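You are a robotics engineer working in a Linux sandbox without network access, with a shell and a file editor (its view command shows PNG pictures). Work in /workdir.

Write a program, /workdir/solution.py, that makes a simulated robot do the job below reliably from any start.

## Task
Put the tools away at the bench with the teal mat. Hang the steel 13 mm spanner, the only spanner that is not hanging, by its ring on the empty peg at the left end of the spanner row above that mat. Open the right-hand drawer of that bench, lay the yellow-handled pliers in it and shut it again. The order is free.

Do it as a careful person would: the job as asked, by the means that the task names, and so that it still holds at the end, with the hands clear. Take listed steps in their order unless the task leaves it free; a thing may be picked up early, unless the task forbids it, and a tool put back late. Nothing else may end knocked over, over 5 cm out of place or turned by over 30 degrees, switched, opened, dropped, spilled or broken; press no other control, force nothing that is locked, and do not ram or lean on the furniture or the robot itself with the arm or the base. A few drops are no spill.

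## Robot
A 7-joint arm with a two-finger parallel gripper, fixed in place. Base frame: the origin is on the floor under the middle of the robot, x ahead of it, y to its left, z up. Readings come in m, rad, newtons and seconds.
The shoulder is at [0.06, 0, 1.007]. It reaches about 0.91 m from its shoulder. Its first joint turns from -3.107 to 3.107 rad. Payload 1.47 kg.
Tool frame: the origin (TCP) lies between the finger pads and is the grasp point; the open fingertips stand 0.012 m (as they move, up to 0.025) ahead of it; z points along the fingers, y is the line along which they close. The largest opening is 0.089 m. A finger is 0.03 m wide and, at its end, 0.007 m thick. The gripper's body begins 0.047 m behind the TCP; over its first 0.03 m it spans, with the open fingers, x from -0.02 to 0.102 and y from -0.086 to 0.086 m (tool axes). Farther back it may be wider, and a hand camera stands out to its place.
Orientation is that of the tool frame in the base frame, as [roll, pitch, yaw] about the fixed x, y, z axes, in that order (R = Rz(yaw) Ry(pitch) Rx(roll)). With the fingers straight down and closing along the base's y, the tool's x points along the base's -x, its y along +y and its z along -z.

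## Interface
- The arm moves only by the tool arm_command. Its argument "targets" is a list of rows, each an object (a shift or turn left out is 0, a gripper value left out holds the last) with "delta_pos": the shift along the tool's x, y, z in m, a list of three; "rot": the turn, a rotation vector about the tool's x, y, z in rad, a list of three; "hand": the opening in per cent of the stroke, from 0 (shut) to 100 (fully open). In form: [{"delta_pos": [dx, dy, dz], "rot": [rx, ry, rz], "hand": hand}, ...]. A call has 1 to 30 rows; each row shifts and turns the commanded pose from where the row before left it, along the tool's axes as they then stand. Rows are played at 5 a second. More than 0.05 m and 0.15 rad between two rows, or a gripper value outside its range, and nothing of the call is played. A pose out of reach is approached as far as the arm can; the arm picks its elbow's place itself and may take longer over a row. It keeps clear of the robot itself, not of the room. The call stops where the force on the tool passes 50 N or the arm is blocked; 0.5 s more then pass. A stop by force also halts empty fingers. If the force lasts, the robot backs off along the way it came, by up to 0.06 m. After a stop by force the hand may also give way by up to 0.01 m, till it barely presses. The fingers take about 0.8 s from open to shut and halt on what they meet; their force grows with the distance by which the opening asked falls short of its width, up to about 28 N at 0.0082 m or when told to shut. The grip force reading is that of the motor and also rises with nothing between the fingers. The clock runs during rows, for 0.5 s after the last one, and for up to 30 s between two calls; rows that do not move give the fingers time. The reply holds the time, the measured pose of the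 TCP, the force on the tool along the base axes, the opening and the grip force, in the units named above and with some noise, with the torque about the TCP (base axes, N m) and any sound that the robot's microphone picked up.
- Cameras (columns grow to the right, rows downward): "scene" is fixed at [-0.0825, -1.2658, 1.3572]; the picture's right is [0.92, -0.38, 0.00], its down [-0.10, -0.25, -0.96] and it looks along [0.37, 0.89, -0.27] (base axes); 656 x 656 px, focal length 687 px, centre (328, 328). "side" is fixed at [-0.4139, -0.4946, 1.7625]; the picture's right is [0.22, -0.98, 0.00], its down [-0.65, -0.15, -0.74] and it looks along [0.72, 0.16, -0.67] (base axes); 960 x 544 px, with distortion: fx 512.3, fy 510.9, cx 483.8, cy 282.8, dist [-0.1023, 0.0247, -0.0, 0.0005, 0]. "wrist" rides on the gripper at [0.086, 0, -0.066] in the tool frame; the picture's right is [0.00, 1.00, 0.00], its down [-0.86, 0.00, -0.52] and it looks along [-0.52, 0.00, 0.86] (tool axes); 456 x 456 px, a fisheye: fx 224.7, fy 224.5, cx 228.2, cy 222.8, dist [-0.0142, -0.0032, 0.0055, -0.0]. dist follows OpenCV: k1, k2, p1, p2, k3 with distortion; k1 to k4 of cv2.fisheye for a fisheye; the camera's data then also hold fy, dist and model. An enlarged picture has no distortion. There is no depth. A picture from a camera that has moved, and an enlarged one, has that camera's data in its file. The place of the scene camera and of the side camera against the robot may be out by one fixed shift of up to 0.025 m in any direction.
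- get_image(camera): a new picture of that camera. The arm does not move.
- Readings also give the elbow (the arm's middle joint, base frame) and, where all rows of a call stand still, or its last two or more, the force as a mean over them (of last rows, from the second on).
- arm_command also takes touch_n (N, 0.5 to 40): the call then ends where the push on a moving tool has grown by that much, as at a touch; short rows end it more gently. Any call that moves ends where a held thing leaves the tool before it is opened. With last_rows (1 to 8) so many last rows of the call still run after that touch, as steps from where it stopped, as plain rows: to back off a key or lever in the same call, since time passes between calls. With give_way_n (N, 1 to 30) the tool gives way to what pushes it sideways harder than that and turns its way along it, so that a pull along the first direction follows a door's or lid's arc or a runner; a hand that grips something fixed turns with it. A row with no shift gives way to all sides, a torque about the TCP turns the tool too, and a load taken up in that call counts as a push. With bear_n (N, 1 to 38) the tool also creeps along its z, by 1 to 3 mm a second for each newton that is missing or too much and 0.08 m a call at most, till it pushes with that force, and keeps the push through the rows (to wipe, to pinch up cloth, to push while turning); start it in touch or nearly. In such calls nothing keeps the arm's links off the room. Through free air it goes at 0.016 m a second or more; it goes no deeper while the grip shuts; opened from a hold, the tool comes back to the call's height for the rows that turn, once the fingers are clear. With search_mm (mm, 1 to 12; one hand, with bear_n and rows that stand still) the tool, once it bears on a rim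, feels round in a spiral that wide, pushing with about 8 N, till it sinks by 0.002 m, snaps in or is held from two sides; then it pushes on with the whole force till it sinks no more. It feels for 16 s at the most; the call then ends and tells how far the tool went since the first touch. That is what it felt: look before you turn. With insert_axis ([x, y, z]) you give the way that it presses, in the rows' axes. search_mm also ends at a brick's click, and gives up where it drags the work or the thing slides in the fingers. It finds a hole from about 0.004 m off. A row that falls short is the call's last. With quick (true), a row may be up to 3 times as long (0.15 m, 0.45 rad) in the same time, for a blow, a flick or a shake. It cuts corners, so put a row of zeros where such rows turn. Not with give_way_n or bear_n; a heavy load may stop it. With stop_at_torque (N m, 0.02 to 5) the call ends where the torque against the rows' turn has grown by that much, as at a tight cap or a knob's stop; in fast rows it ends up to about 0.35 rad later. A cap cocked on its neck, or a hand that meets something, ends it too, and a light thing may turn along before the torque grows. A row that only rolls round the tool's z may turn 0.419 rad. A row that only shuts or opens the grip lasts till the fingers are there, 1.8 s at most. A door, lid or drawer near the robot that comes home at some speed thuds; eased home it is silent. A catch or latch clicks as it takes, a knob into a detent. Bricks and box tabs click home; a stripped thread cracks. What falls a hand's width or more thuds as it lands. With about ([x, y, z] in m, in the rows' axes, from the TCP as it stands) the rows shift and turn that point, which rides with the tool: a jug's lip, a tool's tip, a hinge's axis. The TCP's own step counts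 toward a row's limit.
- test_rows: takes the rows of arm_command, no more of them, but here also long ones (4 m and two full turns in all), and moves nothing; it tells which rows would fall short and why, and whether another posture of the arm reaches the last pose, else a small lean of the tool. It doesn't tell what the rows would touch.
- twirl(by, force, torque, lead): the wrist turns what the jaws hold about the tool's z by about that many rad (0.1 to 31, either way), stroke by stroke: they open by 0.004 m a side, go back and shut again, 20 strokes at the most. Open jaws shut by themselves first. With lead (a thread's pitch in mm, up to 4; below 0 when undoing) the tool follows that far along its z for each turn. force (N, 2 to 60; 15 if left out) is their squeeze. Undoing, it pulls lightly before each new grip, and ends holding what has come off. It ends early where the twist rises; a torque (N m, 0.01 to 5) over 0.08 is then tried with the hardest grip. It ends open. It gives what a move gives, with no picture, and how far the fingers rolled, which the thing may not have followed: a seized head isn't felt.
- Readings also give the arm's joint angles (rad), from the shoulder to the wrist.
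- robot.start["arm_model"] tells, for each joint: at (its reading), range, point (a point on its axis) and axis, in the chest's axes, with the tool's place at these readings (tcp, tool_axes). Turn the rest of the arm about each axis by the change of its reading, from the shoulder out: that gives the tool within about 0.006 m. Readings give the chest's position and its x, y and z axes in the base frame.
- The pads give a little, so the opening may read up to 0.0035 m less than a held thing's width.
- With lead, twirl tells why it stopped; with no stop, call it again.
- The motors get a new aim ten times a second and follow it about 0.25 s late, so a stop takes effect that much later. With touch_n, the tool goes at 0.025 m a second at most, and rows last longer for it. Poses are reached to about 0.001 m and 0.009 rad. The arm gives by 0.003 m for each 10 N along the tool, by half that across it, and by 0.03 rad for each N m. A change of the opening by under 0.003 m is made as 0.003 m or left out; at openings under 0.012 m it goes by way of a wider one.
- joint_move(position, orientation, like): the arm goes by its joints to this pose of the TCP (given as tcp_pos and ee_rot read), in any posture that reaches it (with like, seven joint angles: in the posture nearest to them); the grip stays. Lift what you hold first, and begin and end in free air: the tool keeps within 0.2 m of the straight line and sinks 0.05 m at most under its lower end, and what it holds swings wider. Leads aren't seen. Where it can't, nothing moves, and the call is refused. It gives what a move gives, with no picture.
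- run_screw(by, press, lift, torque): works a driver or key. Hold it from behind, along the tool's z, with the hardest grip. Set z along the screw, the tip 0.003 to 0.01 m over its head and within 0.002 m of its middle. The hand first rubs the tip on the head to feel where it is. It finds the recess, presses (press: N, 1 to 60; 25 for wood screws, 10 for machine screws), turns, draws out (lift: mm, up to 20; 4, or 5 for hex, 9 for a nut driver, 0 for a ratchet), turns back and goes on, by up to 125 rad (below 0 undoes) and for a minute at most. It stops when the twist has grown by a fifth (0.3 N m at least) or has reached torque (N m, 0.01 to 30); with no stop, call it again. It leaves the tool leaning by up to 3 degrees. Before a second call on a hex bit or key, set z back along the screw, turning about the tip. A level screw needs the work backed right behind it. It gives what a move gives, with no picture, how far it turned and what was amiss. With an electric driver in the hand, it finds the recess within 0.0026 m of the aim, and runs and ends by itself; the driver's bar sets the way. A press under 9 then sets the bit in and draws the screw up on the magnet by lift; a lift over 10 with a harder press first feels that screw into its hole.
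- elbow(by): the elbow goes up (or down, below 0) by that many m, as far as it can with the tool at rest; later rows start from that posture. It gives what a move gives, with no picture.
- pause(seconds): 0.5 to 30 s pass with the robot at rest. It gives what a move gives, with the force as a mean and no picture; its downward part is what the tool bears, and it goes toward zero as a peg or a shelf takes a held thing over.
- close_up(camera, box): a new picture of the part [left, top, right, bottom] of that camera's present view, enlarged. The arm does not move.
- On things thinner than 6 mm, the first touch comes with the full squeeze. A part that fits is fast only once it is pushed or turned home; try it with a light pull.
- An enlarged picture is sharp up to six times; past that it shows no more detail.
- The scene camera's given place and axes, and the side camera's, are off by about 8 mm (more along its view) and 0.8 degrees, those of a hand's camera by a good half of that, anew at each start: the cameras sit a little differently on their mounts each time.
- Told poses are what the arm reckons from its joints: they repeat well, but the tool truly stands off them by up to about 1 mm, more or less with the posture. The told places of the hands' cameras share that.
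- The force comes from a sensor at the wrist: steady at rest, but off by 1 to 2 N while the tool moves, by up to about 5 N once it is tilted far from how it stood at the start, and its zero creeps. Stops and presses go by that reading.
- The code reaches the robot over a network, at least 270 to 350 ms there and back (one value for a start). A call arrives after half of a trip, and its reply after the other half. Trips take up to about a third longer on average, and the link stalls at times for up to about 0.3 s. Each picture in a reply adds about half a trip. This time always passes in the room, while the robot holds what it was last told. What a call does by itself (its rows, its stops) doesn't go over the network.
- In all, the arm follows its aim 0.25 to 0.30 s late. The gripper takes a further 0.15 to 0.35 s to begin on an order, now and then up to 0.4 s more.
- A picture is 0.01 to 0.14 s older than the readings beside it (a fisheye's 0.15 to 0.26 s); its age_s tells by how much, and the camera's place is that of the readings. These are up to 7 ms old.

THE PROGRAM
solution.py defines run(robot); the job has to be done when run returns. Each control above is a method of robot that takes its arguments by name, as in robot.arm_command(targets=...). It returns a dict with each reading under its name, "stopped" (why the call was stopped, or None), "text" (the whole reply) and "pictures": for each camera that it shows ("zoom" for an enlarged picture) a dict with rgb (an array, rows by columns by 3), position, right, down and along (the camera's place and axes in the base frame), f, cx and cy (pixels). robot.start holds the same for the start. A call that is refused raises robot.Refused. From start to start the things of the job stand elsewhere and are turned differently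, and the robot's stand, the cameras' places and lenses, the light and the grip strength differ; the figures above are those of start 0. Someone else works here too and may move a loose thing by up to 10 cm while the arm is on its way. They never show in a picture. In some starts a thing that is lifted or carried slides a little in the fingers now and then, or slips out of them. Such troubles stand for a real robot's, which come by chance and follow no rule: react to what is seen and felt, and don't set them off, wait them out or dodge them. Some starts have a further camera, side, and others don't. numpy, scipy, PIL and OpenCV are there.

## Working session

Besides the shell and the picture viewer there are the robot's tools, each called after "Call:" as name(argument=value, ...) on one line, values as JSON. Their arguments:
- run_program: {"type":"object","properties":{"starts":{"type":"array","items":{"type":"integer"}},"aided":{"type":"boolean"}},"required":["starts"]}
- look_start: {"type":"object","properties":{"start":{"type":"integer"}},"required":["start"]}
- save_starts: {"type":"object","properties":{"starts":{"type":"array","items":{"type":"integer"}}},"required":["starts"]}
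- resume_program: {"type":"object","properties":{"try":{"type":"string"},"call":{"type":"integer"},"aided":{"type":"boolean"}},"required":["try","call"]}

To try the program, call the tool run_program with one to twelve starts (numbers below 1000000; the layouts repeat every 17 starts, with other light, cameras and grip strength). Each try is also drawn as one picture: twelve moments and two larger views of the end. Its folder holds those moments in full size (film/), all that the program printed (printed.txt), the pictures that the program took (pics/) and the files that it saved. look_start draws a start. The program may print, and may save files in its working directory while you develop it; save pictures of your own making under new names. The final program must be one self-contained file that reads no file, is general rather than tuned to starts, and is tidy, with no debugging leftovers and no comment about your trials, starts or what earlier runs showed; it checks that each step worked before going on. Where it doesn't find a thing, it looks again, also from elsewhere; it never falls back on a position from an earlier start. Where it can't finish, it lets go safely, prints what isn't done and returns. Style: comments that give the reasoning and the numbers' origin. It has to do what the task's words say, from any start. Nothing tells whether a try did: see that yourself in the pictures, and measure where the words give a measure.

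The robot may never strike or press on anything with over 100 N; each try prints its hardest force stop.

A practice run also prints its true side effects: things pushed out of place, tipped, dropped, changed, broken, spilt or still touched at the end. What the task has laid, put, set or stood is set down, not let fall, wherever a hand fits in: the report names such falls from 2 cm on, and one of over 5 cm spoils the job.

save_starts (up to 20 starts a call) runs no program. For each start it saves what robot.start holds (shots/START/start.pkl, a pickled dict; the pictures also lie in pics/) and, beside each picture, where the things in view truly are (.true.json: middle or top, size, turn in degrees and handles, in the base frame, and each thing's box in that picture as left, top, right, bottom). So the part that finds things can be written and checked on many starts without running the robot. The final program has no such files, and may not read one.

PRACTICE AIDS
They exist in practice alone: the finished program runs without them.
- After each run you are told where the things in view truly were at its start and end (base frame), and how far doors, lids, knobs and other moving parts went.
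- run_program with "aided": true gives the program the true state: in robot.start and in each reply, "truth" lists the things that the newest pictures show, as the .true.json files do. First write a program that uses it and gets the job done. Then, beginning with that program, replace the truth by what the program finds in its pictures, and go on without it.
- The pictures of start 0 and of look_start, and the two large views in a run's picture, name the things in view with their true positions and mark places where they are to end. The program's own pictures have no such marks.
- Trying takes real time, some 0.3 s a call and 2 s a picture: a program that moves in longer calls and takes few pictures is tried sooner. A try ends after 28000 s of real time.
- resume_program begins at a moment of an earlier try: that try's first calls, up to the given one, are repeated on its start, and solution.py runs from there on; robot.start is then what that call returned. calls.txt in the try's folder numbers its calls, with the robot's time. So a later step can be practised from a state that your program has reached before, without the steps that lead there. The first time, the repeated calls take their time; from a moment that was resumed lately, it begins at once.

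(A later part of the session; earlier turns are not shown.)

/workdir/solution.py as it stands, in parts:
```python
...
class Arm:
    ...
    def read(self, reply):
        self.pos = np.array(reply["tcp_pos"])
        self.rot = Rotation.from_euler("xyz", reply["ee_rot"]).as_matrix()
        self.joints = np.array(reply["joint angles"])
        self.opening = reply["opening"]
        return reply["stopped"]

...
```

Call:
run_program(starts=[46,47,48,49,50,51,52,53,54,55,56,57])

```text
start 46: the program ran to its end; ended at 285 s after 151 calls; force stops 0; side effects: none; picture: runs/026_start46/film.png
truly, at the start (base frame, m): spanner middle [-0.015, 0.639, 0.937], turned -57.0 degrees; first spanner peg top [0.054, 0.848, 1.31], turned 0.0 degrees; tool bench right drawer middle [0.23, 0.586, 0.803], slid to 0.0 (shut 0.0, open 0.306); pliers middle [0.204, 0.639, 0.938], turned 22.0 degrees
truly, at the end (base frame, m): spanner middle [0.053, 0.852, 1.219], turned -15.0 degrees; first spanner peg top [0.054, 0.848, 1.31], turned 0.0 degrees; tool bench right drawer middle [0.23, 0.586, 0.803], slid to 0.0 (shut 0.0, open 0.306); pliers middle [0.221, 0.577, 0.792], turned 61.0 degrees; spanner middle [0.101, 0.85, 1.223], turned 88.0 degrees; spanner middle [0.155, 0.85, 1.227], turned -180.0 degrees; screwdriver middle [-0.02, 0.848, 1.099], turned -159.0 degrees; spanner middle [0.205, 0.851, 1.231], turned -75.0 degrees; long-nose pliers middle [0.155, 0.851, 1.062], turned 0.0 degrees; craft mat middle [0.11, 0.662, 0.931], turned 0.0 degrees; tape measure middle [0.057, 0.846, 1.028], turned 0.0 degrees; screwdriver middle [-0.059, 0.848, 1.118], turned -161.0 degrees; spanner middle [0.253, 0.851, 1.239], turned -99.0 degrees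; screwdriver middle [-0.095, 0.848, 1.105], turned -57.0 degrees; spanner middle [0.306, 0.851, 1.243], turned -4.0 degrees; hex key set middle [0.317, 0.848, 1.059], turned 0.0 degrees
truly, parts that move: tool bench right drawer slides from 0 (shut) to 306 (open) mm: 0 at the start, 0 to 224.4 on the way, 0 at the end; tool bench left drawer slides from 0 (shut) to 306 (open) mm: 0 at the start, 0 to 0 on the way, 0 at the end; microscope power button slides from 0 (shut) to 3 (open) mm: -0 at the start, -0 to -0 on the way, -0 at the end; microscope focus dial turns from 0 (shut) to 140 (open) degrees: 0 at the start, 0 to 0 on the way, 0 at the end; keyboard z key slides from 0 (shut) to 3 (open) mm: -0 at the start, -0 to -0 on the way, -0 at the end; tool case right latch turns from 0 (shut) to 70 (open) degrees: -0 at the start, -0 to -0 on the way, -0 at the end; tool case left latch turns from 0 (shut) to 70 (open) degrees: -0 at the start, -0 to -0 on the way, -0 at the end; tool case lid turns from 0 (shut) to 100 (open) degrees: -0 at the start, -0 to -0 on the way, -0 at the end
Done: the spanner hangs on its peg and the pliers lie in the shut drawer.

start 47: the program ran to its end; ended at 282 s after 152 calls; force stops 0; side effects: none; picture: runs/026_start47/film.png
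truly, at the start (base frame, m): spanner middle [0.53, 0.236, 0.937], turned 53.0 degrees; first spanner peg top [0.708, 0.35, 1.31], turned -45.0 degrees; tool bench right drawer middle [0.648, 0.04, 0.803], slid to 0.0 (shut 0.0, open 0.306); pliers middle [0.723, 0.086, 0.938], turned -33.0 degrees; battery pack middle [0.584, 0.333, 1.47], turned -135.0 degrees; orbital sander switch middle [0.612, 0.304, 1.548], turned to -7.0 degrees (shut -7.0, open 7.0); battery pack middle [0.494, 0.446, 1.47], turned -135.0 degrees; orbital sander middle [0.584, 0.333, 1.571], turned -135.0 degrees
truly, at the end (base frame, m): spanner middle [0.711, 0.353, 1.219], turned -164.0 degrees; first spanner peg top [0.708, 0.35, 1.31], turned -45.0 degrees; tool bench right drawer middle [0.648, 0.04, 0.803], slid to 0.0 (shut 0.0, open 0.306); pliers middle [0.619, 0.046, 0.792], turned 46.0 degrees; spanner middle [0.743, 0.318, 1.223], turned 43.0 degrees; spanner middle [0.781, 0.28, 1.227], turned 135.0 degrees; screwdriver middle [0.656, 0.401, 1.099], turned 156.0 degrees; spanner middle [0.817, 0.245, 1.231], turned -120.0 degrees; long-nose pliers middle [0.782, 0.281, 1.062], turned -45.0 degrees; craft mat middle [0.617, 0.178, 0.931], turned -45.0 degrees; tape measure middle [0.709, 0.346, 1.028], turned -45.0 degrees; screwdriver middle [0.628, 0.429, 1.118], turned 154.0 degrees; spanner middle [0.851, 0.211, 1.239], turned -144.0 degrees; screwdriver middle [0.602, 0.455, 1.105], turned -102.0 degrees; spanner middle [0.889, 0.173, 1.243], turned -49.0 degrees; hex key set middle [0.894, 0.163, 1.059], turned -45.0 degrees
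truly, parts that move: tool bench right drawer slides from 0 (shut) to 306 (open) mm: 0 at the start, 0 to 224.1 on the way, 0 at the end; orbital sander switch turns from -7 (shut) to 7 (open) degrees: -7 at the start, -7 to -7 on the way, -7 at the end; tool bench left drawer slides from 0 (shut) to 306 (open) mm: 0 at the start, 0 to 0 on the way, 0 at the end; microscope power button slides from 0 (shut) to 3 (open) mm: -0 at the start, -0 to -0 on the way, -0 at the end; tool case right latch turns from 0 (shut) to 70 (open) degrees: -0 at the start, -0 to -0 on the way, -0 at the end; tool case left latch turns from 0 (shut) to 70 (open) degrees: -0 at the start, -0 to -0 on the way, -0 at the end; tool case lid turns from 0 (shut) to 100 (open) degrees: -0 at the start, -0 to -0 on the way, -0 at the end
Done: the spanner hangs on its peg and the pliers lie in the shut drawer.

start 48: the program ran to its end; ended at 318 s after 165 calls; force stops 0; side effects: none; picture: runs/026_start48/film.png
truly, at the start (base frame, m): spanner middle [0.56, -0.209, 0.937], turned -52.0 degrees; first spanner peg top [0.798, -0.304, 1.31], turned -90.0 degrees; tool bench right drawer middle [0.536, -0.48, 0.803], slid to 0.0 (shut 0.0, open 0.306); pliers middle [0.578, -0.523, 0.938], turned -38.0 degrees; battery pack middle [0.715, -0.085, 1.47], turned 180.0 degrees; pack charger middle [0.705, 0.086, 1.477], turned -90.0 degrees; battery pack middle [0.698, -0.228, 1.47], turned 180.0 degrees; cordless drill trigger middle [0.715, -0.058, 1.581], slid to -0.0 (shut 0.0, open 0.007)
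truly, at the end (base frame, m): spanner middle [0.803, -0.304, 1.219], turned 147.0 degrees; first spanner peg top [0.798, -0.304, 1.31], turned -90.0 degrees; tool bench right drawer middle [0.536, -0.48, 0.803], slid to 0.0 (shut 0.0, open 0.306); pliers middle [0.522, -0.472, 0.792], turned -31.0 degrees; spanner middle [0.8, -0.351, 1.223], turned -2.0 degrees; spanner middle [0.8, -0.405, 1.227], turned 90.0 degrees; spanner middle [0.801, -0.455, 1.231], turned -165.0 degrees; screwdriver middle [0.798, -0.231, 1.099], turned 111.0 degrees; long-nose pliers middle [0.801, -0.405, 1.062], turned -90.0 degrees; craft mat middle [0.612, -0.36, 0.931], turned -90.0 degrees; tape measure middle [0.795, -0.307, 1.028], turned -90.0 degrees; screwdriver middle [0.798, -0.191, 1.118], turned 109.0 degrees; spanner middle [0.801, -0.503, 1.239], turned 171.0 degrees; screwdriver middle [0.798, -0.155, 1.105], turned -147.0 degrees; spanner middle [0.801, -0.557, 1.243], turned -94.0 degrees; hex key set middle [0.797, -0.567, 1.059], turned -90.0 degrees
truly, parts that move: tool bench right drawer slides from 0 (shut) to 306 (open) mm: 0 at the start, 0 to 223.2 on the way, 0 at the end; cordless drill trigger slides from 0 (shut) to 7 (open) mm: -0 at the start, -0 to -0 on the way, -0 at the end; orbital sander switch turns from -7 (shut) to 7 (open) degrees: -7 at the start, -7 to -7 on the way, -7 at the end; tool bench left drawer slides from 0 (shut) to 306 (open) mm: 0 at the start, 0 to 0 on the way, 0 at the end; microscope power button slides from 0 (shut) to 3 (open) mm: -0 at the start, -0 to -0 on the way, -0 at the end; tool case right latch turns from 0 (shut) to 70 (open) degrees: -0 at the start, -0 to -0 on the way, -0 at the end; tool case left latch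 turns from 0 (shut) to 70 (open) degrees: -0 at the start, -0 to -0 on the way, -0 at the end; tool case lid turns from 0 (shut) to 100 (open) degrees: -0 at the start, -0 to -0 on the way, -0 at the end
Done: the spanner hangs on its peg and the pliers lie in the shut drawer.

start 49: the program ran to its end; ended at 280 s after 144 calls; force stops 0; side effects: none; picture: runs/026_start49/film.png
truly, at the start (base frame, m): spanner middle [0.263, 0.588, 0.937], turned 55.0 degrees; first spanner peg top [0.304, 0.798, 1.31], turned 0.0 degrees; tool bench right drawer middle [0.48, 0.536, 0.803], slid to 0.0 (shut 0.0, open 0.306); pliers middle [0.442, 0.626, 0.938], turned 28.0 degrees
truly, at the end (base frame, m): spanner middle [0.304, 0.802, 1.219], turned -149.0 degrees; first spanner peg top [0.304, 0.798, 1.31], turned 0.0 degrees; tool bench right drawer middle [0.48, 0.536, 0.803], slid to 0.0 (shut 0.0, open 0.306); pliers middle [0.43, 0.524, 0.792], turned 121.0 degrees; spanner middle [0.351, 0.8, 1.223], turned 88.0 degrees; spanner middle [0.405, 0.8, 1.227], turned -180.0 degrees; spanner middle [0.455, 0.801, 1.231], turned -75.0 degrees; screwdriver middle [0.23, 0.798, 1.099], turned -159.0 degrees; long-nose pliers middle [0.405, 0.801, 1.062], turned 0.0 degrees; craft mat middle [0.36, 0.612, 0.931], turned 0.0 degrees; tape measure middle [0.307, 0.796, 1.028], turned 0.0 degrees; screwdriver middle [0.191, 0.798, 1.118], turned -161.0 degrees; spanner middle [0.503, 0.801, 1.239], turned -99.0 degrees; screwdriver middle [0.155, 0.798, 1.105], turned -57.0 degrees; spanner middle [0.556, 0.801, 1.243], turned -4.0 degrees; hex key set middle [0.567, 0.798, 1.059], turned 0.0 degrees
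truly, parts that move: tool bench right drawer slides from 0 (shut) to 306 (open) mm: 0 at the start, 0 to 224.4 on the way, 0 at the end; tool bench left drawer slides from 0 (shut) to 306 (open) mm: 0 at the start, 0 to 0 on the way, 0 at the end; microscope power button slides from 0 (shut) to 3 (open) mm: -0 at the start, -0 to -0 on the way, -0 at the end; tool case right latch turns from 0 (shut) to 70 (open) degrees: -0 at the start, -0 to -0 on the way, -0 at the end; tool case left latch turns from 0 (shut) to 70 (open) degrees: -0 at the start, -0 to -0 on the way, -0 at the end; tool case lid turns from 0 (shut) to 100 (open) degrees: -0 at the start, -0 to -0 on the way, -0 at the end
Done: the spanner hangs on its peg and the pliers lie in the shut drawer.

start 50: the program ran to its end; ended at 280 s after 148 calls; force stops 0; side effects: none; picture: runs/026_start50/film.png
truly, at the start (base frame, m): spanner middle [0.54, 0.18, 0.937], turned -123.0 degrees; first spanner peg top [0.744, 0.314, 1.31], turned -45.0 degrees; tool bench right drawer middle [0.683, 0.004, 0.803], slid to 0.0 (shut 0.0, open 0.306); pliers middle [0.697, 0.032, 0.938], turned -120.0 degrees
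truly, at the end (base frame, m): spanner middle [0.746, 0.316, 1.219], turned 133.0 degrees; first spanner peg top [0.744, 0.314, 1.31], turned -45.0 degrees; tool bench right drawer middle [0.683, 0.004, 0.803], slid to 0.0 (shut 0.0, open 0.306); pliers middle [0.657, 0.008, 0.792], turned -103.0 degrees; spanner middle [0.779, 0.282, 1.223], turned 43.0 degrees; spanner middle [0.817, 0.245, 1.227], turned 135.0 degrees; spanner middle [0.853, 0.209, 1.231], turned -120.0 degrees; screwdriver middle [0.692, 0.366, 1.099], turned 156.0 degrees; long-nose pliers middle [0.817, 0.245, 1.062], turned -45.0 degrees; craft mat middle [0.652, 0.143, 0.931], turned -45.0 degrees; tape measure middle [0.744, 0.31, 1.028], turned -45.0 degrees; screwdriver middle [0.664, 0.394, 1.118], turned 154.0 degrees; spanner middle [0.887, 0.175, 1.239], turned -144.0 degrees; screwdriver middle [0.638, 0.42, 1.105], turned -102.0 degrees; spanner middle [0.925, 0.138, 1.243], turned -49.0 degrees; hex key set middle [0.93, 0.128, 1.059], turned -45.0 degrees
truly, parts that move: tool bench right drawer slides from 0 (shut) to 306 (open) mm: 0 at the start, 0 to 223.8 on the way, 0 at the end; tool bench left drawer slides from 0 (shut) to 306 (open) mm: 0 at the start, 0 to 0 on the way, 0 at the end; tool case right latch turns from 0 (shut) to 70 (open) degrees: -0 at the start, -0 to -0 on the way, -0 at the end; tool case left latch turns from 0 (shut) to 70 (open) degrees: -0 at the start, -0 to -0 on the way, -0 at the end; tool case lid turns from 0 (shut) to 100 (open) degrees: -0 at the start, -0 to -0 on the way, -0 at the end; microscope power button slides from 0 (shut) to 3 (open) mm: -0 at the start, -0 to -0 on the way, -0 at the end
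Done: the spanner hangs on its peg and the pliers lie in the shut drawer.

start 51: the program ran to its end; ended at 284 s after 143 calls; force stops 0; side effects: none; picture: runs/026_start51/film.png
truly, at the start (base frame, m): spanner middle [0.566, -0.268, 0.937], turned -50.0 degrees; first spanner peg top [0.798, -0.304, 1.31], turned -90.0 degrees; tool bench right drawer middle [0.536, -0.48, 0.803], slid to 0.0 (shut 0.0, open 0.306); pliers middle [0.561, -0.51, 0.938], turned -77.0 degrees; battery pack middle [0.698, -0.228, 1.47], turned 180.0 degrees
truly, at the end (base frame, m): spanner middle [0.802, -0.304, 1.219], turned 39.0 degrees; first spanner peg top [0.798, -0.304, 1.31], turned -90.0 degrees; tool bench right drawer middle [0.536, -0.48, 0.803], slid to 0.0 (shut 0.0, open 0.306); pliers middle [0.524, -0.454, 0.792], turned 1.0 degrees; spanner middle [0.8, -0.351, 1.223], turned -2.0 degrees; spanner middle [0.8, -0.405, 1.227], turned 90.0 degrees; screwdriver middle [0.798, -0.231, 1.099], turned 111.0 degrees; spanner middle [0.801, -0.455, 1.231], turned -165.0 degrees; long-nose pliers middle [0.801, -0.405, 1.062], turned -90.0 degrees; craft mat middle [0.612, -0.36, 0.931], turned -90.0 degrees; tape measure middle [0.795, -0.307, 1.028], turned -90.0 degrees; screwdriver middle [0.798, -0.191, 1.118], turned 109.0 degrees; spanner middle [0.801, -0.503, 1.239], turned 171.0 degrees; screwdriver middle [0.798, -0.155, 1.105], turned -147.0 degrees; spanner middle [0.801, -0.557, 1.243], turned -94.0 degrees; hex key set middle [0.797, -0.567, 1.059], turned -90.0 degrees
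truly, parts that move: tool bench right drawer slides from 0 (shut) to 306 (open) mm: 0 at the start, 0 to 224.5 on the way, 0 at the end; orbital sander switch turns from -7 (shut) to 7 (open) degrees: -7 at the start, -7 to -7 on the way, -7 at the end; tyre inflator start button slides from 0 (shut) to 3 (open) mm: -0 at the start, -0 to -0 on the way, -0 at the end; tyre inflator pressure dial turns from 0 (shut) to 120 (open) degrees: 0 at the start, 0 to 0 on the way, 0 at the end; tool bench left drawer slides from 0 (shut) to 306 (open) mm: 0 at the start, 0 to 0 on the way, 0 at the end; tool case right latch turns from 0 (shut) to 70 (open) degrees: -0 at the start, -0 to -0 on the way, -0 at the end; tool case left latch turns from 0 (shut) to 70 (open) degrees: -0 at the start, -0 to -0 on the way, -0 at the end; tool case lid turns from 0 (shut) to 100 (open) degrees: -0 at the start, -0 to -0 on the way, -0 at the end
Done: the spanner hangs on its peg and the pliers lie in the shut drawer.

start 52: the program ran to its end; ended at 272 s after 143 calls; force stops 0; side effects: none; picture: runs/026_start52/film.png
truly, at the start (base frame, m): spanner middle [0.356, 0.527, 0.937], turned 102.0 degrees; first spanner peg top [0.354, 0.748, 1.31], turned 0.0 degrees; tool bench right drawer middle [0.53, 0.486, 0.803], slid to 0.0 (shut 0.0, open 0.306); pliers middle [0.487, 0.568, 0.938], turned -53.0 degrees
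truly, at the end (base frame, m): spanner middle [0.354, 0.751, 1.219], turned 116.0 degrees; first spanner peg top [0.354, 0.748, 1.31], turned 0.0 degrees; tool bench right drawer middle [0.53, 0.486, 0.803], slid to 0.0 (shut 0.0, open 0.306); pliers middle [0.513, 0.468, 0.792], turned -59.0 degrees; spanner middle [0.401, 0.75, 1.223], turned 88.0 degrees; spanner middle [0.455, 0.75, 1.227], turned -180.0 degrees; spanner middle [0.505, 0.751, 1.231], turned -75.0 degrees; screwdriver middle [0.28, 0.748, 1.099], turned -159.0 degrees; long-nose pliers middle [0.455, 0.751, 1.062], turned 0.0 degrees; craft mat middle [0.41, 0.562, 0.931], turned 0.0 degrees; tape measure middle [0.357, 0.746, 1.028], turned 0.0 degrees; screwdriver middle [0.241, 0.748, 1.118], turned -161.0 degrees; spanner middle [0.553, 0.751, 1.239], turned -99.0 degrees; screwdriver middle [0.205, 0.748, 1.105], turned -57.0 degrees; spanner middle [0.606, 0.751, 1.243], turned -4.0 degrees; hex key set middle [0.617, 0.748, 1.059], turned 0.0 degrees
truly, parts that move: tool bench right drawer slides from 0 (shut) to 306 (open) mm: 0 at the start, 0 to 225.3 on the way, 0 at the end; tool bench left drawer slides from 0 (shut) to 306 (open) mm: 0 at the start, 0 to 0 on the way, 0 at the end; microscope power button slides from 0 (shut) to 3 (open) mm: -0 at the start, -0 to -0 on the way, -0 at the end; tool case right latch turns from 0 (shut) to 70 (open) degrees: -0 at the start, -0 to -0 on the way, -0 at the end; tool case left latch turns from 0 (shut) to 70 (open) degrees: -0 at the start, -0 to -0 on the way, -0 at the end; tool case lid turns from 0 (shut) to 100 (open) degrees: -0 at the start, -0 to -0 on the way, -0 at the end
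Done: the spanner hangs on its peg and the pliers lie in the shut drawer.

start 53: the program ran to its end; ended at 333 s after 174 calls; force stops 0; side effects: none; picture: runs/026_start53/film.png
truly, at the start (base frame, m): spanner middle [0.292, 0.582, 0.937], turned -31.0 degrees; first spanner peg top [0.304, 0.798, 1.31], turned 0.0 degrees; tool bench right drawer middle [0.48, 0.536, 0.803], slid to 0.0 (shut 0.0, open 0.306); pliers middle [0.512, 0.581, 0.938], turned -6.0 degrees
truly, at the end (base frame, m): spanner middle [0.304, 0.801, 1.219], turned -114.0 degrees; first spanner peg top [0.304, 0.798, 1.31], turned 0.0 degrees; tool bench right drawer middle [0.48, 0.536, 0.803], slid to 0.0 (shut 0.0, open 0.306); pliers middle [0.433, 0.532, 0.792], turned 136.0 degrees; spanner middle [0.351, 0.8, 1.223], turned 88.0 degrees; spanner middle [0.405, 0.8, 1.227], turned -180.0 degrees; screwdriver middle [0.23, 0.798, 1.099], turned -159.0 degrees; spanner middle [0.455, 0.801, 1.231], turned -75.0 degrees; long-nose pliers middle [0.405, 0.801, 1.062], turned 0.0 degrees; craft mat middle [0.36, 0.612, 0.931], turned 0.0 degrees; tape measure middle [0.307, 0.796, 1.028], turned 0.0 degrees; screwdriver middle [0.191, 0.798, 1.118], turned -161.0 degrees; spanner middle [0.503, 0.801, 1.239], turned -99.0 degrees; screwdriver middle [0.155, 0.798, 1.105], turned -57.0 degrees; spanner middle [0.556, 0.801, 1.243], turned -4.0 degrees; hex key set middle [0.567, 0.798, 1.059], turned 0.0 degrees
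truly, parts that move: tool bench right drawer slides from 0 (shut) to 306 (open) mm: 0 at the start, 0 to 223.7 on the way, 0 at the end; orbital sander switch turns from -7 (shut) to 7 (open) degrees: -7 at the start, -7 to -7 on the way, -7 at the end; tool bench left drawer slides from 0 (shut) to 306 (open) mm: 0 at the start, 0 to 0 on the way, 0 at the end; microscope power button slides from 0 (shut) to 3 (open) mm: -0 at the start, -0 to -0 on the way, -0 at the end; tool case right latch turns from 0 (shut) to 70 (open) degrees: -0 at the start, -0 to -0 on the way, -0 at the end; tool case left latch turns from 0 (shut) to 70 (open) degrees: -0 at the start, -0 to -0 on the way, -0 at the end; tool case lid turns from 0 (shut) to 100 (open) degrees: -0 at the start, -0 to -0 on the way, -0 at the end
Done: the spanner hangs on its peg and the pliers lie in the shut drawer.

start 54: the program ran to its end; ended at 393 s after 209 calls; force stops 0; side effects: none; picture: runs/026_start54/film.png
truly, at the start (base frame, m): spanner middle [0.009, 0.563, 0.937], turned 172.0 degrees; first spanner peg top [0.054, 0.848, 1.31], turned 0.0 degrees; tool bench right drawer middle [0.23, 0.586, 0.803], slid to 0.0 (shut 0.0, open 0.306); pliers middle [0.211, 0.63, 0.938], turned 67.0 degrees
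truly, at the end (base frame, m): spanner middle [0.054, 0.852, 1.219], turned 121.0 degrees; first spanner peg top [0.054, 0.848, 1.31], turned 0.0 degrees; tool bench right drawer middle [0.23, 0.586, 0.803], slid to 0.0 (shut 0.0, open 0.306); pliers middle [0.221, 0.577, 0.792], turned 61.0 degrees; spanner middle [0.101, 0.85, 1.223], turned 88.0 degrees; spanner middle [0.155, 0.85, 1.227], turned -180.0 degrees; screwdriver middle [-0.02, 0.848, 1.099], turned -159.0 degrees; spanner middle [0.205, 0.851, 1.231], turned -75.0 degrees; long-nose pliers middle [0.155, 0.851, 1.062], turned 0.0 degrees; craft mat middle [0.11, 0.662, 0.931], turned 0.0 degrees; tape measure middle [0.057, 0.846, 1.028], turned 0.0 degrees; screwdriver middle [-0.059, 0.848, 1.118], turned -161.0 degrees; spanner middle [0.253, 0.851, 1.239], turned -99.0 degrees; screwdriver middle [-0.095, 0.848, 1.105], turned -57.0 degrees; spanner middle [0.306, 0.851, 1.243], turned -4.0 degrees; hex key set middle [0.317, 0.848, 1.059], turned 0.0 degrees
truly, parts that move: tool bench right drawer slides from 0 (shut) to 306 (open) mm: 0 at the start, 0 to 224 on the way, 0 at the end; tool bench left drawer slides from 0 (shut) to 306 (open) mm: 0 at the start, 0 to 0 on the way, 0 at the end; microscope power button slides from 0 (shut) to 3 (open) mm: -0 at the start, -0 to -0 on the way, -0 at the end; microscope focus dial turns from 0 (shut) to 140 (open) degrees: 0 at the start, 0 to 0 on the way, 0 at the end; keyboard a key slides from 0 (shut) to 3 (open) mm: -0 at the start, -0 to -0 on the way, -0 at the end; computer bench left drawer slides from 0 (shut) to 306 (open) mm: 0 at the start, 0 to 0 on the way, 0 at the end; keyboard q key slides from 0 (shut) to 3 (open) mm: -0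 at the start, -0 to -0 on the way, -0 at the end; keyboard one key slides from 0 (shut) to 3 (open) mm: -0 at the start, -0 to -0 on the way, -0 at the end
stow spanner: the way up to the peg ended early (stopped in row 15: the held thing left the tool; the commanded pose is now the measured one)
Done: the spanner hangs on its peg and the pliers lie in the shut drawer.

start 55: the program ran to its end; ended at 269 s after 145 calls; force stops 0; side effects: none; picture: runs/026_start55/film.png
truly, at the start (base frame, m): spanner middle [0.536, -0.28, 0.937], turned -177.0 degrees; first spanner peg top [0.748, -0.304, 1.31], turned -90.0 degrees; tool bench right drawer middle [0.486, -0.48, 0.803], slid to 0.0 (shut 0.0, open 0.306); pliers middle [0.502, -0.52, 0.938], turned -161.0 degrees; battery pack middle [0.648, -0.228, 1.47], turned 180.0 degrees; battery pack middle [0.665, -0.085, 1.47], turned 180.0 degrees; orbital sander middle [0.648, -0.228, 1.571], turned 180.0 degrees; orbital sander switch middle [0.648, -0.268, 1.548], turned to -7.0 degrees (shut -7.0, open 7.0); cordless drill trigger middle [0.665, -0.058, 1.581], slid to -0.0 (shut 0.0, open 0.007); pack charger middle [0.655, 0.086, 1.477], turned -90.0 degrees; cordless drill middle [0.665, -0.073, 1.579], turned 180.0 degrees
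truly, at the end (base frame, m): spanner middle [0.752, -0.304, 1.219], turned 114.0 degrees; first spanner peg top [0.748, -0.304, 1.31], turned -90.0 degrees; tool bench right drawer middle [0.486, -0.48, 0.803], slid to 0.0 (shut 0.0, open 0.306); pliers middle [0.462, -0.462, 0.792], turned -149.0 degrees; spanner middle [0.75, -0.351, 1.223], turned -2.0 degrees; spanner middle [0.75, -0.405, 1.227], turned 90.0 degrees; spanner middle [0.751, -0.455, 1.231], turned -165.0 degrees; screwdriver middle [0.748, -0.231, 1.099], turned 111.0 degrees; long-nose pliers middle [0.751, -0.405, 1.062], turned -90.0 degrees; craft mat middle [0.562, -0.36, 0.931], turned -90.0 degrees; tape measure middle [0.745, -0.307, 1.028], turned -90.0 degrees; screwdriver middle [0.748, -0.191, 1.118], turned 109.0 degrees; spanner middle [0.751, -0.503, 1.239], turned 171.0 degrees; screwdriver middle [0.748, -0.155, 1.105], turned -147.0 degrees; spanner middle [0.751, -0.557, 1.243], turned -94.0 degrees; hex key set middle [0.747, -0.567, 1.059], turned -90.0 degrees
truly, parts that move: tool bench right drawer slides from 0 (shut) to 306 (open) mm: 0 at the start, 0 to 226.1 on the way, 0 at the end; orbital sander switch turns from -7 (shut) to 7 (open) degrees: -7 at the start, -7 to -7 on the way, -7 at the end; cordless drill trigger slides from 0 (shut) to 7 (open) mm: -0 at the start, -0 to -0 on the way, -0 at the end; tyre inflator start button slides from 0 (shut) to 3 (open) mm: -0 at the start, -0 to -0 on the way, -0 at the end; tyre inflator pressure dial turns from 0 (shut) to 120 (open) degrees: 0 at the start, 0 to 0 on the way, 0 at the end; tool case right latch turns from 0 (shut) to 70 (open) degrees: -0 at the start, -0 to -0 on the way, -0 at the end; tool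 case left latch turns from 0 (shut) to 70 (open) degrees: -0 at the start, -0 to -0 on the way, -0 at the end; tool bench left drawer slides from 0 (shut) to 306 (open) mm: 0 at the start, 0 to 0 on the way, 0 at the end
Done: the spanner hangs on its peg and the pliers lie in the shut drawer.

start 56: the program ran to its end; ended at 414 s after 225 calls; force stops 0; side effects: none; picture: runs/026_start56/film.png
truly, at the start (base frame, m): spanner middle [0.317, 0.626, 0.937], turned -137.0 degrees; first spanner peg top [0.304, 0.848, 1.31], turned 0.0 degrees; tool bench right drawer middle [0.48, 0.586, 0.803], slid to 0.0 (shut 0.0, open 0.306); pliers middle [0.46, 0.677, 0.938], turned 101.0 degrees
truly, at the end (base frame, m): spanner middle [0.304, 0.851, 1.219], turned -104.0 degrees; first spanner peg top [0.304, 0.848, 1.31], turned 0.0 degrees; tool bench right drawer middle [0.48, 0.586, 0.803], slid to 0.0 (shut 0.0, open 0.306); pliers middle [0.472, 0.586, 0.792], turned 45.0 degrees; spanner middle [0.351, 0.85, 1.223], turned 88.0 degrees; spanner middle [0.405, 0.85, 1.227], turned -180.0 degrees; spanner middle [0.455, 0.851, 1.231], turned -75.0 degrees; screwdriver middle [0.23, 0.848, 1.099], turned -159.0 degrees; long-nose pliers middle [0.405, 0.851, 1.062], turned 0.0 degrees; craft mat middle [0.36, 0.662, 0.931], turned 0.0 degrees; tape measure middle [0.307, 0.846, 1.028], turned 0.0 degrees; screwdriver middle [0.191, 0.848, 1.118], turned -161.0 degrees; spanner middle [0.503, 0.851, 1.239], turned -99.0 degrees; screwdriver middle [0.155, 0.848, 1.105], turned -57.0 degrees; spanner middle [0.556, 0.851, 1.243], turned -4.0 degrees; hex key set middle [0.567, 0.848, 1.059], turned 0.0 degrees
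truly, parts that move: tool bench right drawer slides from 0 (shut) to 306 (open) mm: 0 at the start, 0 to 223.5 on the way, 0 at the end; tool bench left drawer slides from 0 (shut) to 306 (open) mm: 0 at the start, 0 to 0 on the way, 0 at the end; tool case right latch turns from 0 (shut) to 70 (open) degrees: -0 at the start, -0 to -0 on the way, -0 at the end; tool case left latch turns from 0 (shut) to 70 (open) degrees: -0 at the start, -0 to -0 on the way, -0 at the end; tool case lid turns from 0 (shut) to 100 (open) degrees: -0 at the start, -0 to -0 on the way, -0 at the end
stow spanner: a move by the joints ended early (the held thing left the tool; the commanded pose is now the measured one)
Done: the spanner hangs on its peg and the pliers lie in the shut drawer.

start 57: the program ran to its end; ended at 305 s after 158 calls; force stops 0; side effects: none; picture: runs/026_start57/film.png
truly, at the start (base frame, m): spanner middle [0.307, 0.545, 0.937], turned -90.0 degrees; first spanner peg top [0.354, 0.748, 1.31], turned 0.0 degrees; tool bench right drawer middle [0.53, 0.486, 0.803], slid to 0.0 (shut 0.0, open 0.306); pliers middle [0.569, 0.549, 0.938], turned 21.0 degrees
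truly, at the end (base frame, m): spanner middle [0.354, 0.752, 1.219], turned 87.0 degrees; first spanner peg top [0.354, 0.748, 1.31], turned 0.0 degrees; tool bench right drawer middle [0.53, 0.486, 0.803], slid to 0.0 (shut 0.0, open 0.306); pliers middle [0.505, 0.472, 0.792], turned 91.0 degrees; spanner middle [0.401, 0.75, 1.223], turned 88.0 degrees; spanner middle [0.455, 0.75, 1.227], turned -180.0 degrees; screwdriver middle [0.28, 0.748, 1.099], turned -159.0 degrees; spanner middle [0.505, 0.751, 1.231], turned -75.0 degrees; long-nose pliers middle [0.455, 0.751, 1.062], turned 0.0 degrees; craft mat middle [0.41, 0.562, 0.931], turned 0.0 degrees; tape measure middle [0.357, 0.746, 1.028], turned 0.0 degrees; screwdriver middle [0.241, 0.748, 1.118], turned -161.0 degrees; spanner middle [0.553, 0.751, 1.239], turned -99.0 degrees; screwdriver middle [0.205, 0.748, 1.105], turned -57.0 degrees; spanner middle [0.606, 0.751, 1.243], turned -4.0 degrees; hex key set middle [0.617, 0.748, 1.059], turned 0.0 degrees
truly, parts that move: tool bench right drawer slides from 0 (shut) to 306 (open) mm: 0 at the start, 0 to 223.5 on the way, 0 at the end; tool bench left drawer slides from 0 (shut) to 306 (open) mm: 0 at the start, 0 to 0 on the way, 0 at the end; microscope power button slides from 0 (shut) to 3 (open) mm: -0 at the start, -0 to -0 on the way, -0 at the end; tool case right latch turns from 0 (shut) to 70 (open) degrees: -0 at the start, -0 to -0 on the way, -0 at the end; tool case left latch turns from 0 (shut) to 70 (open) degrees: -0 at the start, -0 to -0 on the way, -0 at the end; tool case lid turns from 0 (shut) to 100 (open) degrees: -0 at the start, -0 to -0 on the way, -0 at the end
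Done: the spanner hangs on its peg and the pliers lie in the shut drawer.
```

```bash
cd /workdir && cat dev/p[0-9]_*.py | grep -v '#D$' | cmp - solution.py && echo "solution.py = stripped build"; ls runs/026_start56; grep -n "open(\|pickle\|#D\|truth\|import " solution.py; for d in runs/026_start*; do echo "$d calls $(wc -l < $d/calls.txt): $(tr '\n' '|' < $d/printed.txt | cut -c1-150)"; done
```

```text
solution.py = stripped build
calls.txt
film
film.png
pics
printed.txt
solution.py
2:from collections import namedtuple
3:from contextlib import suppress
5:import cv2
6:import numpy as np
7:from scipy.ndimage import map_coordinates, maximum_filter1d
8:from scipy.optimize import least_squares, minimize
9:from scipy.spatial.transform import Rotation
runs/026_start46 calls 151: Done: the spanner hangs on its peg and the pliers lie in the shut drawer.|
runs/026_start47 calls 152: Done: the spanner hangs on its peg and the pliers lie in the shut drawer.|
runs/026_start48 calls 165: Done: the spanner hangs on its peg and the pliers lie in the shut drawer.|
runs/026_start49 calls 144: Done: the spanner hangs on its peg and the pliers lie in the shut drawer.|
runs/026_start50 calls 148: Done: the spanner hangs on its peg and the pliers lie in the shut drawer.|
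runs/026_start51 calls 143: Done: the spanner hangs on its peg and the pliers lie in the shut drawer.|
runs/026_start52 calls 143: Done: the spanner hangs on its peg and the pliers lie in the shut drawer.|
runs/026_start53 calls 174: Done: the spanner hangs on its peg and the pliers lie in the shut drawer.|
runs/026_start54 calls 208: stow spanner: the way up to the peg ended early (stopped in row 15: the held thing left the tool; the commanded pose is now the measured one)|Done: th
runs/026_start55 calls 145: Done: the spanner hangs on its peg and the pliers lie in the shut drawer.|
runs/026_start56 calls 225: stow spanner: a move by the joints ended early (the held thing left the tool; the commanded pose is now the measured one)|Done: the spanner hangs on i
runs/026_start57 calls 158: Done: the spanner hangs on its peg and the pliers lie in the shut drawer.|
```

```bash
cd /workdir && sed -n '/---- The spanner/,$p' solution.py
```

```text
    # ---- The spanner

    # Places of the ring's middle (inward and up from the peg's tip) with its axis's tilt in degrees.
    # The hook slopes down from its tip, 8 mm in and 9 mm down, to a level shank 40 mm long. Tilted
    # by 20 degrees, the 8 mm thick ring has 2 mm of play all along that way, and the camera still
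    # passes under the shelf's front board.
    SIGHTING = [(-0.06, -0.04, 20), (-0.022, -0.001, 15)]
    THREADING = [(-0.009, 0.0025, 20), (-0.002, 0.0, 20), (0.0085, -0.0078, 20), (0.028, -0.0087, 0)]

    def ring_pose(self, ring, axis, inward, up, tilt):
        """The hand's pose that puts the ring (its middle and axis in the tool frame) at such a place."""
        through = turn(self.bench.left, np.radians(tilt)) @ self.bench.ahead
        rot = tool_axes(through, UP) @ tool_axes(axis, (1, 0, 0)).T
        return self.tip + inward * self.bench.ahead + up * UP - rot @ ring, rot

    def sight_ring(self, ring):
        """Measure the ring in the hand, where the spanner may have slid or tilted; also gives the view."""
        arm = self.arm
        view = self.close_up(arm.pos + arm.rot @ ring, 60)
        seen = held_ring(view, arm.pos + arm.rot @ self.held.pinch, arm.pos + arm.rot @ ring, arm.rot[:, 1])
        if seen is None:
            raise Trouble("the spanner's ring was not seen in the hand")
        ring, axis = arm.rot.T @ (seen[0] - arm.pos), arm.rot.T @ seen[1]
        poses = [self.ring_pose(ring, axis, *place) for place in self.THREADING]
        if arm.planner.body_gap(poses, self.bench).min() < -0.008:
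            raise Trouble("the spanner has slid so far that the hand would meet the shelf")
        return ring, axis, view

    def thread(self, poses):
        """Pass the ring over the hook and lower it; tells whether the hook then carries it."""
        arm = self.arm
        arm.glide(*poses[0], step=0.01)
        passed = 1
        while passed < len(poses) and not arm.move(*poses[passed], step=0.002, swing=0.04, touch_n=5):
            passed += 1
        if not self.holding():
            raise Trouble("the spanner slipped out at the peg")
        # Centred on the hook, the ring has 4.6 mm to sink before it is borne.
        if passed == len(poses) and arm.shift(-0.011 * UP, step=0.001, touch_n=2.5):
            return True
        # A ring that cannot be drawn back the way it came is caught on the hook.
        return bool(arm.follow(poses[passed - 1::-1], step=0.003, swing=0.05, touch_n=12))

    def carry_to_board(self, ring, axis):
        """Bring the spanner upright before the peg.

        It is kept low and level while it is turned, and raised over the open mat rather than
        among the things at the board, where a falling tool could do harm.
        """
        arm, bench, grasp = self.arm, self.bench, self.held
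        level = grasp.laying(Lying(bench.world([-0.04, bench.local(self.tip)[1], 0.06]), bench.yaw))
        upright = self.ring_pose(ring, axis, -0.16, *self.SIGHTING[0][1:])
        onward = [self.ring_pose(ring, axis, *place) for place in self.SIGHTING + self.THREADING + [(-0.03, -0.014, 0)]]
        # Where the arm does not reach the level pose, it joins the way up later.
        rise = [level, *between(*level, *upright, 1.0, 0.35)]
        chains = [rise[k:] + onward for k in range(len(rise))]
        chain = chains[arm.travel(chains, bench, grasp.load(), [1.5 * k for k in range(len(rise))])]
        stopped = arm.follow(chain[1:1 - len(onward)], step=0.02, swing=0.1)
        if stopped:
            raise Trouble(f"the way up to the peg ended early ({stopped})")

    def hang(self):
        arm, bench, grasp = self.arm, self.bench, self.held
        ring, axis = grasp.middle + grasp.axes @ (RING_AT, 0, RING_THICKNESS / 2), -grasp.axes[:, 2]
        self.carry_to_board(ring, axis)
        try:
            ring, axis, _ = self.sight_ring(ring)
            for _ in range(3):
                arm.glide(*self.ring_pose(ring, axis, *self.SIGHTING[1]), step=0.02)
                # Ring and hook in one picture: what the arm and the camera are off by drops out.
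                ring, axis, view = self.sight_ring(ring)
                self.tip = tip_through_ring(view, bench, self.tip)
                if self.thread([self.ring_pose(ring, axis, *place) for place in self.THREADING]):
                    arm.grip(Grasp.GAP + 0.004)
                    self.held = None
                    return
            raise Trouble("the ring did not go over the peg")
        finally:
            # Straight back, then down and out from under the shelf.
            back = arm.aim[0] - 0.05 * bench.ahead
            arm.follow([(back, arm.aim[1]), (back + bench.axes @ (-0.04, 0, -0.04), arm.aim[1])], step=0.012)

    def spanner_hangs(self):
        """Whether the row of hanging spanners is seen to have a ring on the peg."""
        arm, bench = self.arm, self.bench
        x, y, z = bench.local(self.tip)
        arm.grip(arm.STROKE)
        for aside in (-0.05, 0.0):
            arm.travel([[self.facing_board((-0.08, y + aside, 0.33))]], bench)
            rings = hanging_rings(self.look(), bench, x + 0.028)
            if any(np.linalg.norm(bench.local(ring)[1:] - (y, z - 0.014)) < 0.012 for ring in rings):
                return True
        return False

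    def lay_flat(self):
        """If the spanner stands leaning under the peg, take it from there and lay it on the mat."""
        arm, bench = self.arm, self.bench
        y = bench.local(self.tip)[1]
        leaning = find_leaning([self.look_at((0.12, y, 0.06), direction, 0.26, [(0, 0, 1)])
                                for direction in ((1, 0.45, -0.45), (0.6, 0, -1), (1, -0.45, -0.45))], bench)
        if not leaning:
            return
        flat = Lying(bench.world([-0.03, y, 0]), bench.yaw)
        # Low on the shank, the fingers keep clear of what it leans on.
        grasps = [Grasp(Spanner, flat, (x, 0, 0), lean, 0) for x in (-0.04, -0.025) for lean in (0, -12, 12, -24, 24)]
        grasps = cheapest(grasps, arm.planner.hindrance([grasp.laying(leaning) for grasp in grasps], bench))
        # The fingers go 2 mm deeper than a surface would let them, which is what the fit may be off by.
        away = 0.03 * UP - 0.07 * bench.ahead
        ways = [[(place, rot) for place in (pos - 0.06 * rot[:, 2], pos + 0.002 * rot[:, 2], pos + away)]
                for pos, rot in (grasp.laying(leaning) for grasp in grasps)]
        arm.grip(Grasp.GAP + 0.004)
        chosen = arm.travel(ways, bench, extra=[grasp.cost + 50 * grasp.hold[0] for grasp in grasps])
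        arm.move(*ways[chosen][1], step=0.005, touch_n=3)
        arm.grip(0)
        self.held = grasps[chosen]
        if not self.holding():
            self.release()
            arm.move(*ways[chosen][0], step=0.01)
            raise Trouble("the leaning spanner was missed")
        arm.glide(*ways[chosen][2], step=0.008)
        self.let_go()

    def stow_spanner(self):
        # A spanner that slipped out near the peg may have stayed on it, or stand on the bench under it.
        if self.tip is not None:
            if self.spanner_hangs():
                return
            self.lay_flat()
        self.tip = self.find_peg()
        self.pick_up(Spanner)
        self.hang()
        if not self.spanner_hangs():
            raise Trouble("the spanner was not seen on the peg")

    # ---- The drawer and the pliers

    # Far enough for the hand to pass the bench's edge; and 25 mm short of the runners' end.
    OPEN_BY, WIDE_OPEN = 0.225, 0.28

    def find_drawer(self):
        """See where the handle is; the first time, that is where it is with the drawer shut."""
        arm, bench, drawer = self.arm, self.bench, self.bench.drawer
        # A handle stands some 30 mm before the bench's edge, 0.12 m under its top.
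        x, y, z = drawer.handle() if drawer else (-0.23, -0.11, -0.12)
        arm.grip(arm.STROKE)
        for distance, depth in ((0.2, 0.02), (0.24, 0.12)):
            views = [self.look_at((x + Drawer.STANDOFF, y, z), (np.cos(slope), 0, -np.sin(slope)), distance,
                                  [(0, 0, 1), (0, 1, 0), (0, -1, 0)]) for slope in (0.65, 0.25)]
            handle = find_handle(views, bench, np.arange(x - depth, x + depth, 0.001))
            if handle is not None:
                bench.drawer = drawer or Drawer(handle)
                bench.drawer.pulled = bench.drawer.home[0] - handle[0]
                return
        raise Trouble("the drawer's handle was not seen")

    def slide_drawer(self, to):
        """Move the drawer by its handle till it is out by so much; 0 eases and presses it home."""
        arm, bench, drawer = self.arm, self.bench, self.bench.drawer
        handle, by = bench.world(drawer.handle()), (drawer.pulled - to) * bench.ahead
        ways, costs = [], []
        # Sloping down, the upper finger hooks behind the bar and the wrist keeps clear of the robot.
        for slope, cost in ((38, 0.0), (30, 0.5), (45, 0.5)):
            for side in (-1, 1):
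                rot = tool_axes(turn(bench.left, np.radians(slope)) @ bench.ahead, side * bench.left)
                # Any deeper, and the upper finger would touch the drawer's front.
                pos, back = handle - 0.012 * rot[:, 2], -0.055 * rot[:, 2]
                ways.append([(place, rot) for place in (pos + back, pos, pos + by, pos + by + back)])
                costs.append(cost)
        gap = Drawer.BAR + 0.016
        arm.grip(gap)
        way = ways[arm.travel(ways, bench, extra=costs)]
        arm.move(*way[1], step=0.01, touch_n=5)
        # Giving way lets the fingers centre the hand on the bar.
        arm.grip(0, give_way_n=3)

        def on_bar():
            return abs(arm.opening - Drawer.BAR) < 0.003

        start = arm.pos
        if on_bar():
            # Slowly, so that nothing in the drawer slides or rolls.
            arm.shift(by if to else by - min(drawer.pulled, 0.012) * bench.ahead, step=0.01)
            for push in () if to else (12, 25, 38):
                arm.move(start + by + 0.008 * bench.ahead, step=0.0015, touch_n=push)
                if np.dot(arm.pos - start - by, bench.ahead) > -0.002:
                    break
        drawer.pulled += np.dot(start - arm.pos, bench.ahead)
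        kept_hold = on_bar()
        arm.grip(gap)
        arm.shift(-0.055 * arm.rot[:, 2], step=0.015)
        if not kept_hold or abs(drawer.pulled - to) > 0.01:
            self.find_drawer()
            raise Trouble(f"the drawer stands {drawer.pulled:.3f} m out instead of {to:.3f}")

    def look_in_drawer(self):
        front, _, right, left = self.bench.drawer.area()
        self.arm.grip(self.arm.STROKE)
        return self.look_at((front + 0.1, (right + left) / 2, self.bench.drawer.floor), (0.2, 0, -1), 0.27,
                            [(1, 0, 0), (-1, 0, 0), (0, 1, 0), (0, -1, 0)])

    def pliers_in_drawer(self):
        view = self.look_in_drawer()
        return find_lying(view, self.arm.opening, self.bench, Pliers, in_drawer=True)

    def stow_pliers(self):
        if not self.bench.drawer:
            self.find_drawer()
        if self.bench.drawer.pulled < self.OPEN_BY - 0.02:
            self.slide_drawer(self.OPEN_BY)
        view = self.look_in_drawer()
        room = free_places(view, self.arm.opening, self.bench)
        if not room:
            raise Trouble("no free place was seen in the drawer")
        try:
            self.pick_up(Pliers)
        except Trouble:
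            # They may have fallen into the back of the drawer, where the bench is in the way.
            if self.bench.drawer.pulled < self.WIDE_OPEN - 0.02:
                self.slide_drawer(self.WIDE_OPEN)
            raise
        self.lay_down(room)
        if not self.pliers_in_drawer():
            raise Trouble("the pliers were not seen lying in the drawer")

    def shut_drawer(self):
        drawer = self.bench.drawer
        # The hand feels the drawer home to 2 mm; two looks at the handle agree to 3 mm.
        if drawer and drawer.pulled > 0.005:
            self.slide_drawer(0.0)
            self.find_drawer()
            if drawer.pulled > 0.005:
                raise Trouble(f"the drawer stands {drawer.pulled:.3f} m out")


def attempt(job, step, tries):
    """Try a step till it works. Gives None, or else the last trouble."""
    trouble = None
    while tries > 0:
        try:
            job.let_go()
            step()
            return None
        except (Trouble, job.robot.Refused) as error:
            trouble = error
            print(f"{step.__name__.replace('_', ' ')}: {trouble}")
            # A tool that slips out is no sign that the step cannot work, so it counts for less.
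            tries -= 0.5 if job.held and not job.holding() else 1
    return trouble


def run(robot):
    job = Job(robot)
    trouble = attempt(job, job.survey, 3)
    if trouble:
        print(f"Not done: the whole job, since {trouble}.")
        return
    # The pliers go first, which leaves the mat clear under the spanner's way. One tool may have
    # been in the other's way, so what has failed is tried again after the rest.
    undone = {"laying the pliers in the drawer": job.stow_pliers, "hanging the spanner": job.stow_spanner}
    troubles = {}
    for _ in range(2):
        for name, step in undone.items():
            troubles[name] = attempt(job, step, 3)
            troubles["shutting the drawer"] = attempt(job, job.shut_drawer, 3)
        undone = {name: step for name, step in undone.items() if troubles[name]}
    troubles["setting down what the hand holds"] = attempt(job, job.let_go, 1)
    for name, trouble in troubles.items():
        if trouble:
            print(f"Not done: {name}, since {trouble}.")
    if not any(troubles.values()):
        print("Done: the spanner hangs on its peg and the pliers lie in the shut drawer.")
```

```bash
cd /workdir; ls -la solution.py; wc -l solution.py; python3 -c "import ast;ast.parse(open('solution.py').read());print('parses')"; ls -d runs/026* 2>/dev/null; for d in runs/026_start*; do echo "== $d  calls: $(wc -l < $d/calls.txt)"; cat $d/printed.txt; done
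```

```text
-rw-r--r-- 1 agent agent 86609 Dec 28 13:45 solution.py
1698 solution.py
parses
runs/026_start46
runs/026_start47
runs/026_start48
runs/026_start49
runs/026_start50
runs/026_start51
runs/026_start52
runs/026_start53
runs/026_start54
runs/026_start55
runs/026_start56
runs/026_start57
== runs/026_start46  calls: 151
Done: the spanner hangs on its peg and the pliers lie in the shut drawer.
== runs/026_start47  calls: 152
Done: the spanner hangs on its peg and the pliers lie in the shut drawer.
== runs/026_start48  calls: 165
Done: the spanner hangs on its peg and the pliers lie in the shut drawer.
== runs/026_start49  calls: 144
Done: the spanner hangs on its peg and the pliers lie in the shut drawer.
== runs/026_start50  calls: 148
Done: the spanner hangs on its peg and the pliers lie in the shut drawer.
== runs/026_start51  calls: 143
Done: the spanner hangs on its peg and the pliers lie in the shut drawer.
== runs/026_start52  calls: 143
Done: the spanner hangs on its peg and the pliers lie in the shut drawer.
== runs/026_start53  calls: 174
Done: the spanner hangs on its peg and the pliers lie in the shut drawer.
== runs/026_start54  calls: 208
stow spanner: the way up to the peg ended early (stopped in row 15: the held thing left the tool; the commanded pose is now the measured one)
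Done: the spanner hangs on its peg and the pliers lie in the shut drawer.
== runs/026_start55  calls: 145
Done: the spanner hangs on its peg and the pliers lie in the shut drawer.
== runs/026_start56  calls: 225
stow spanner: a move by the joints ended early (the held thing left the tool; the commanded pose is now the measured one)
Done: the spanner hangs on its peg and the pliers lie in the shut drawer.
== runs/026_start57  calls: 158
Done: the spanner hangs on its peg and the pliers lie in the shut drawer.
```

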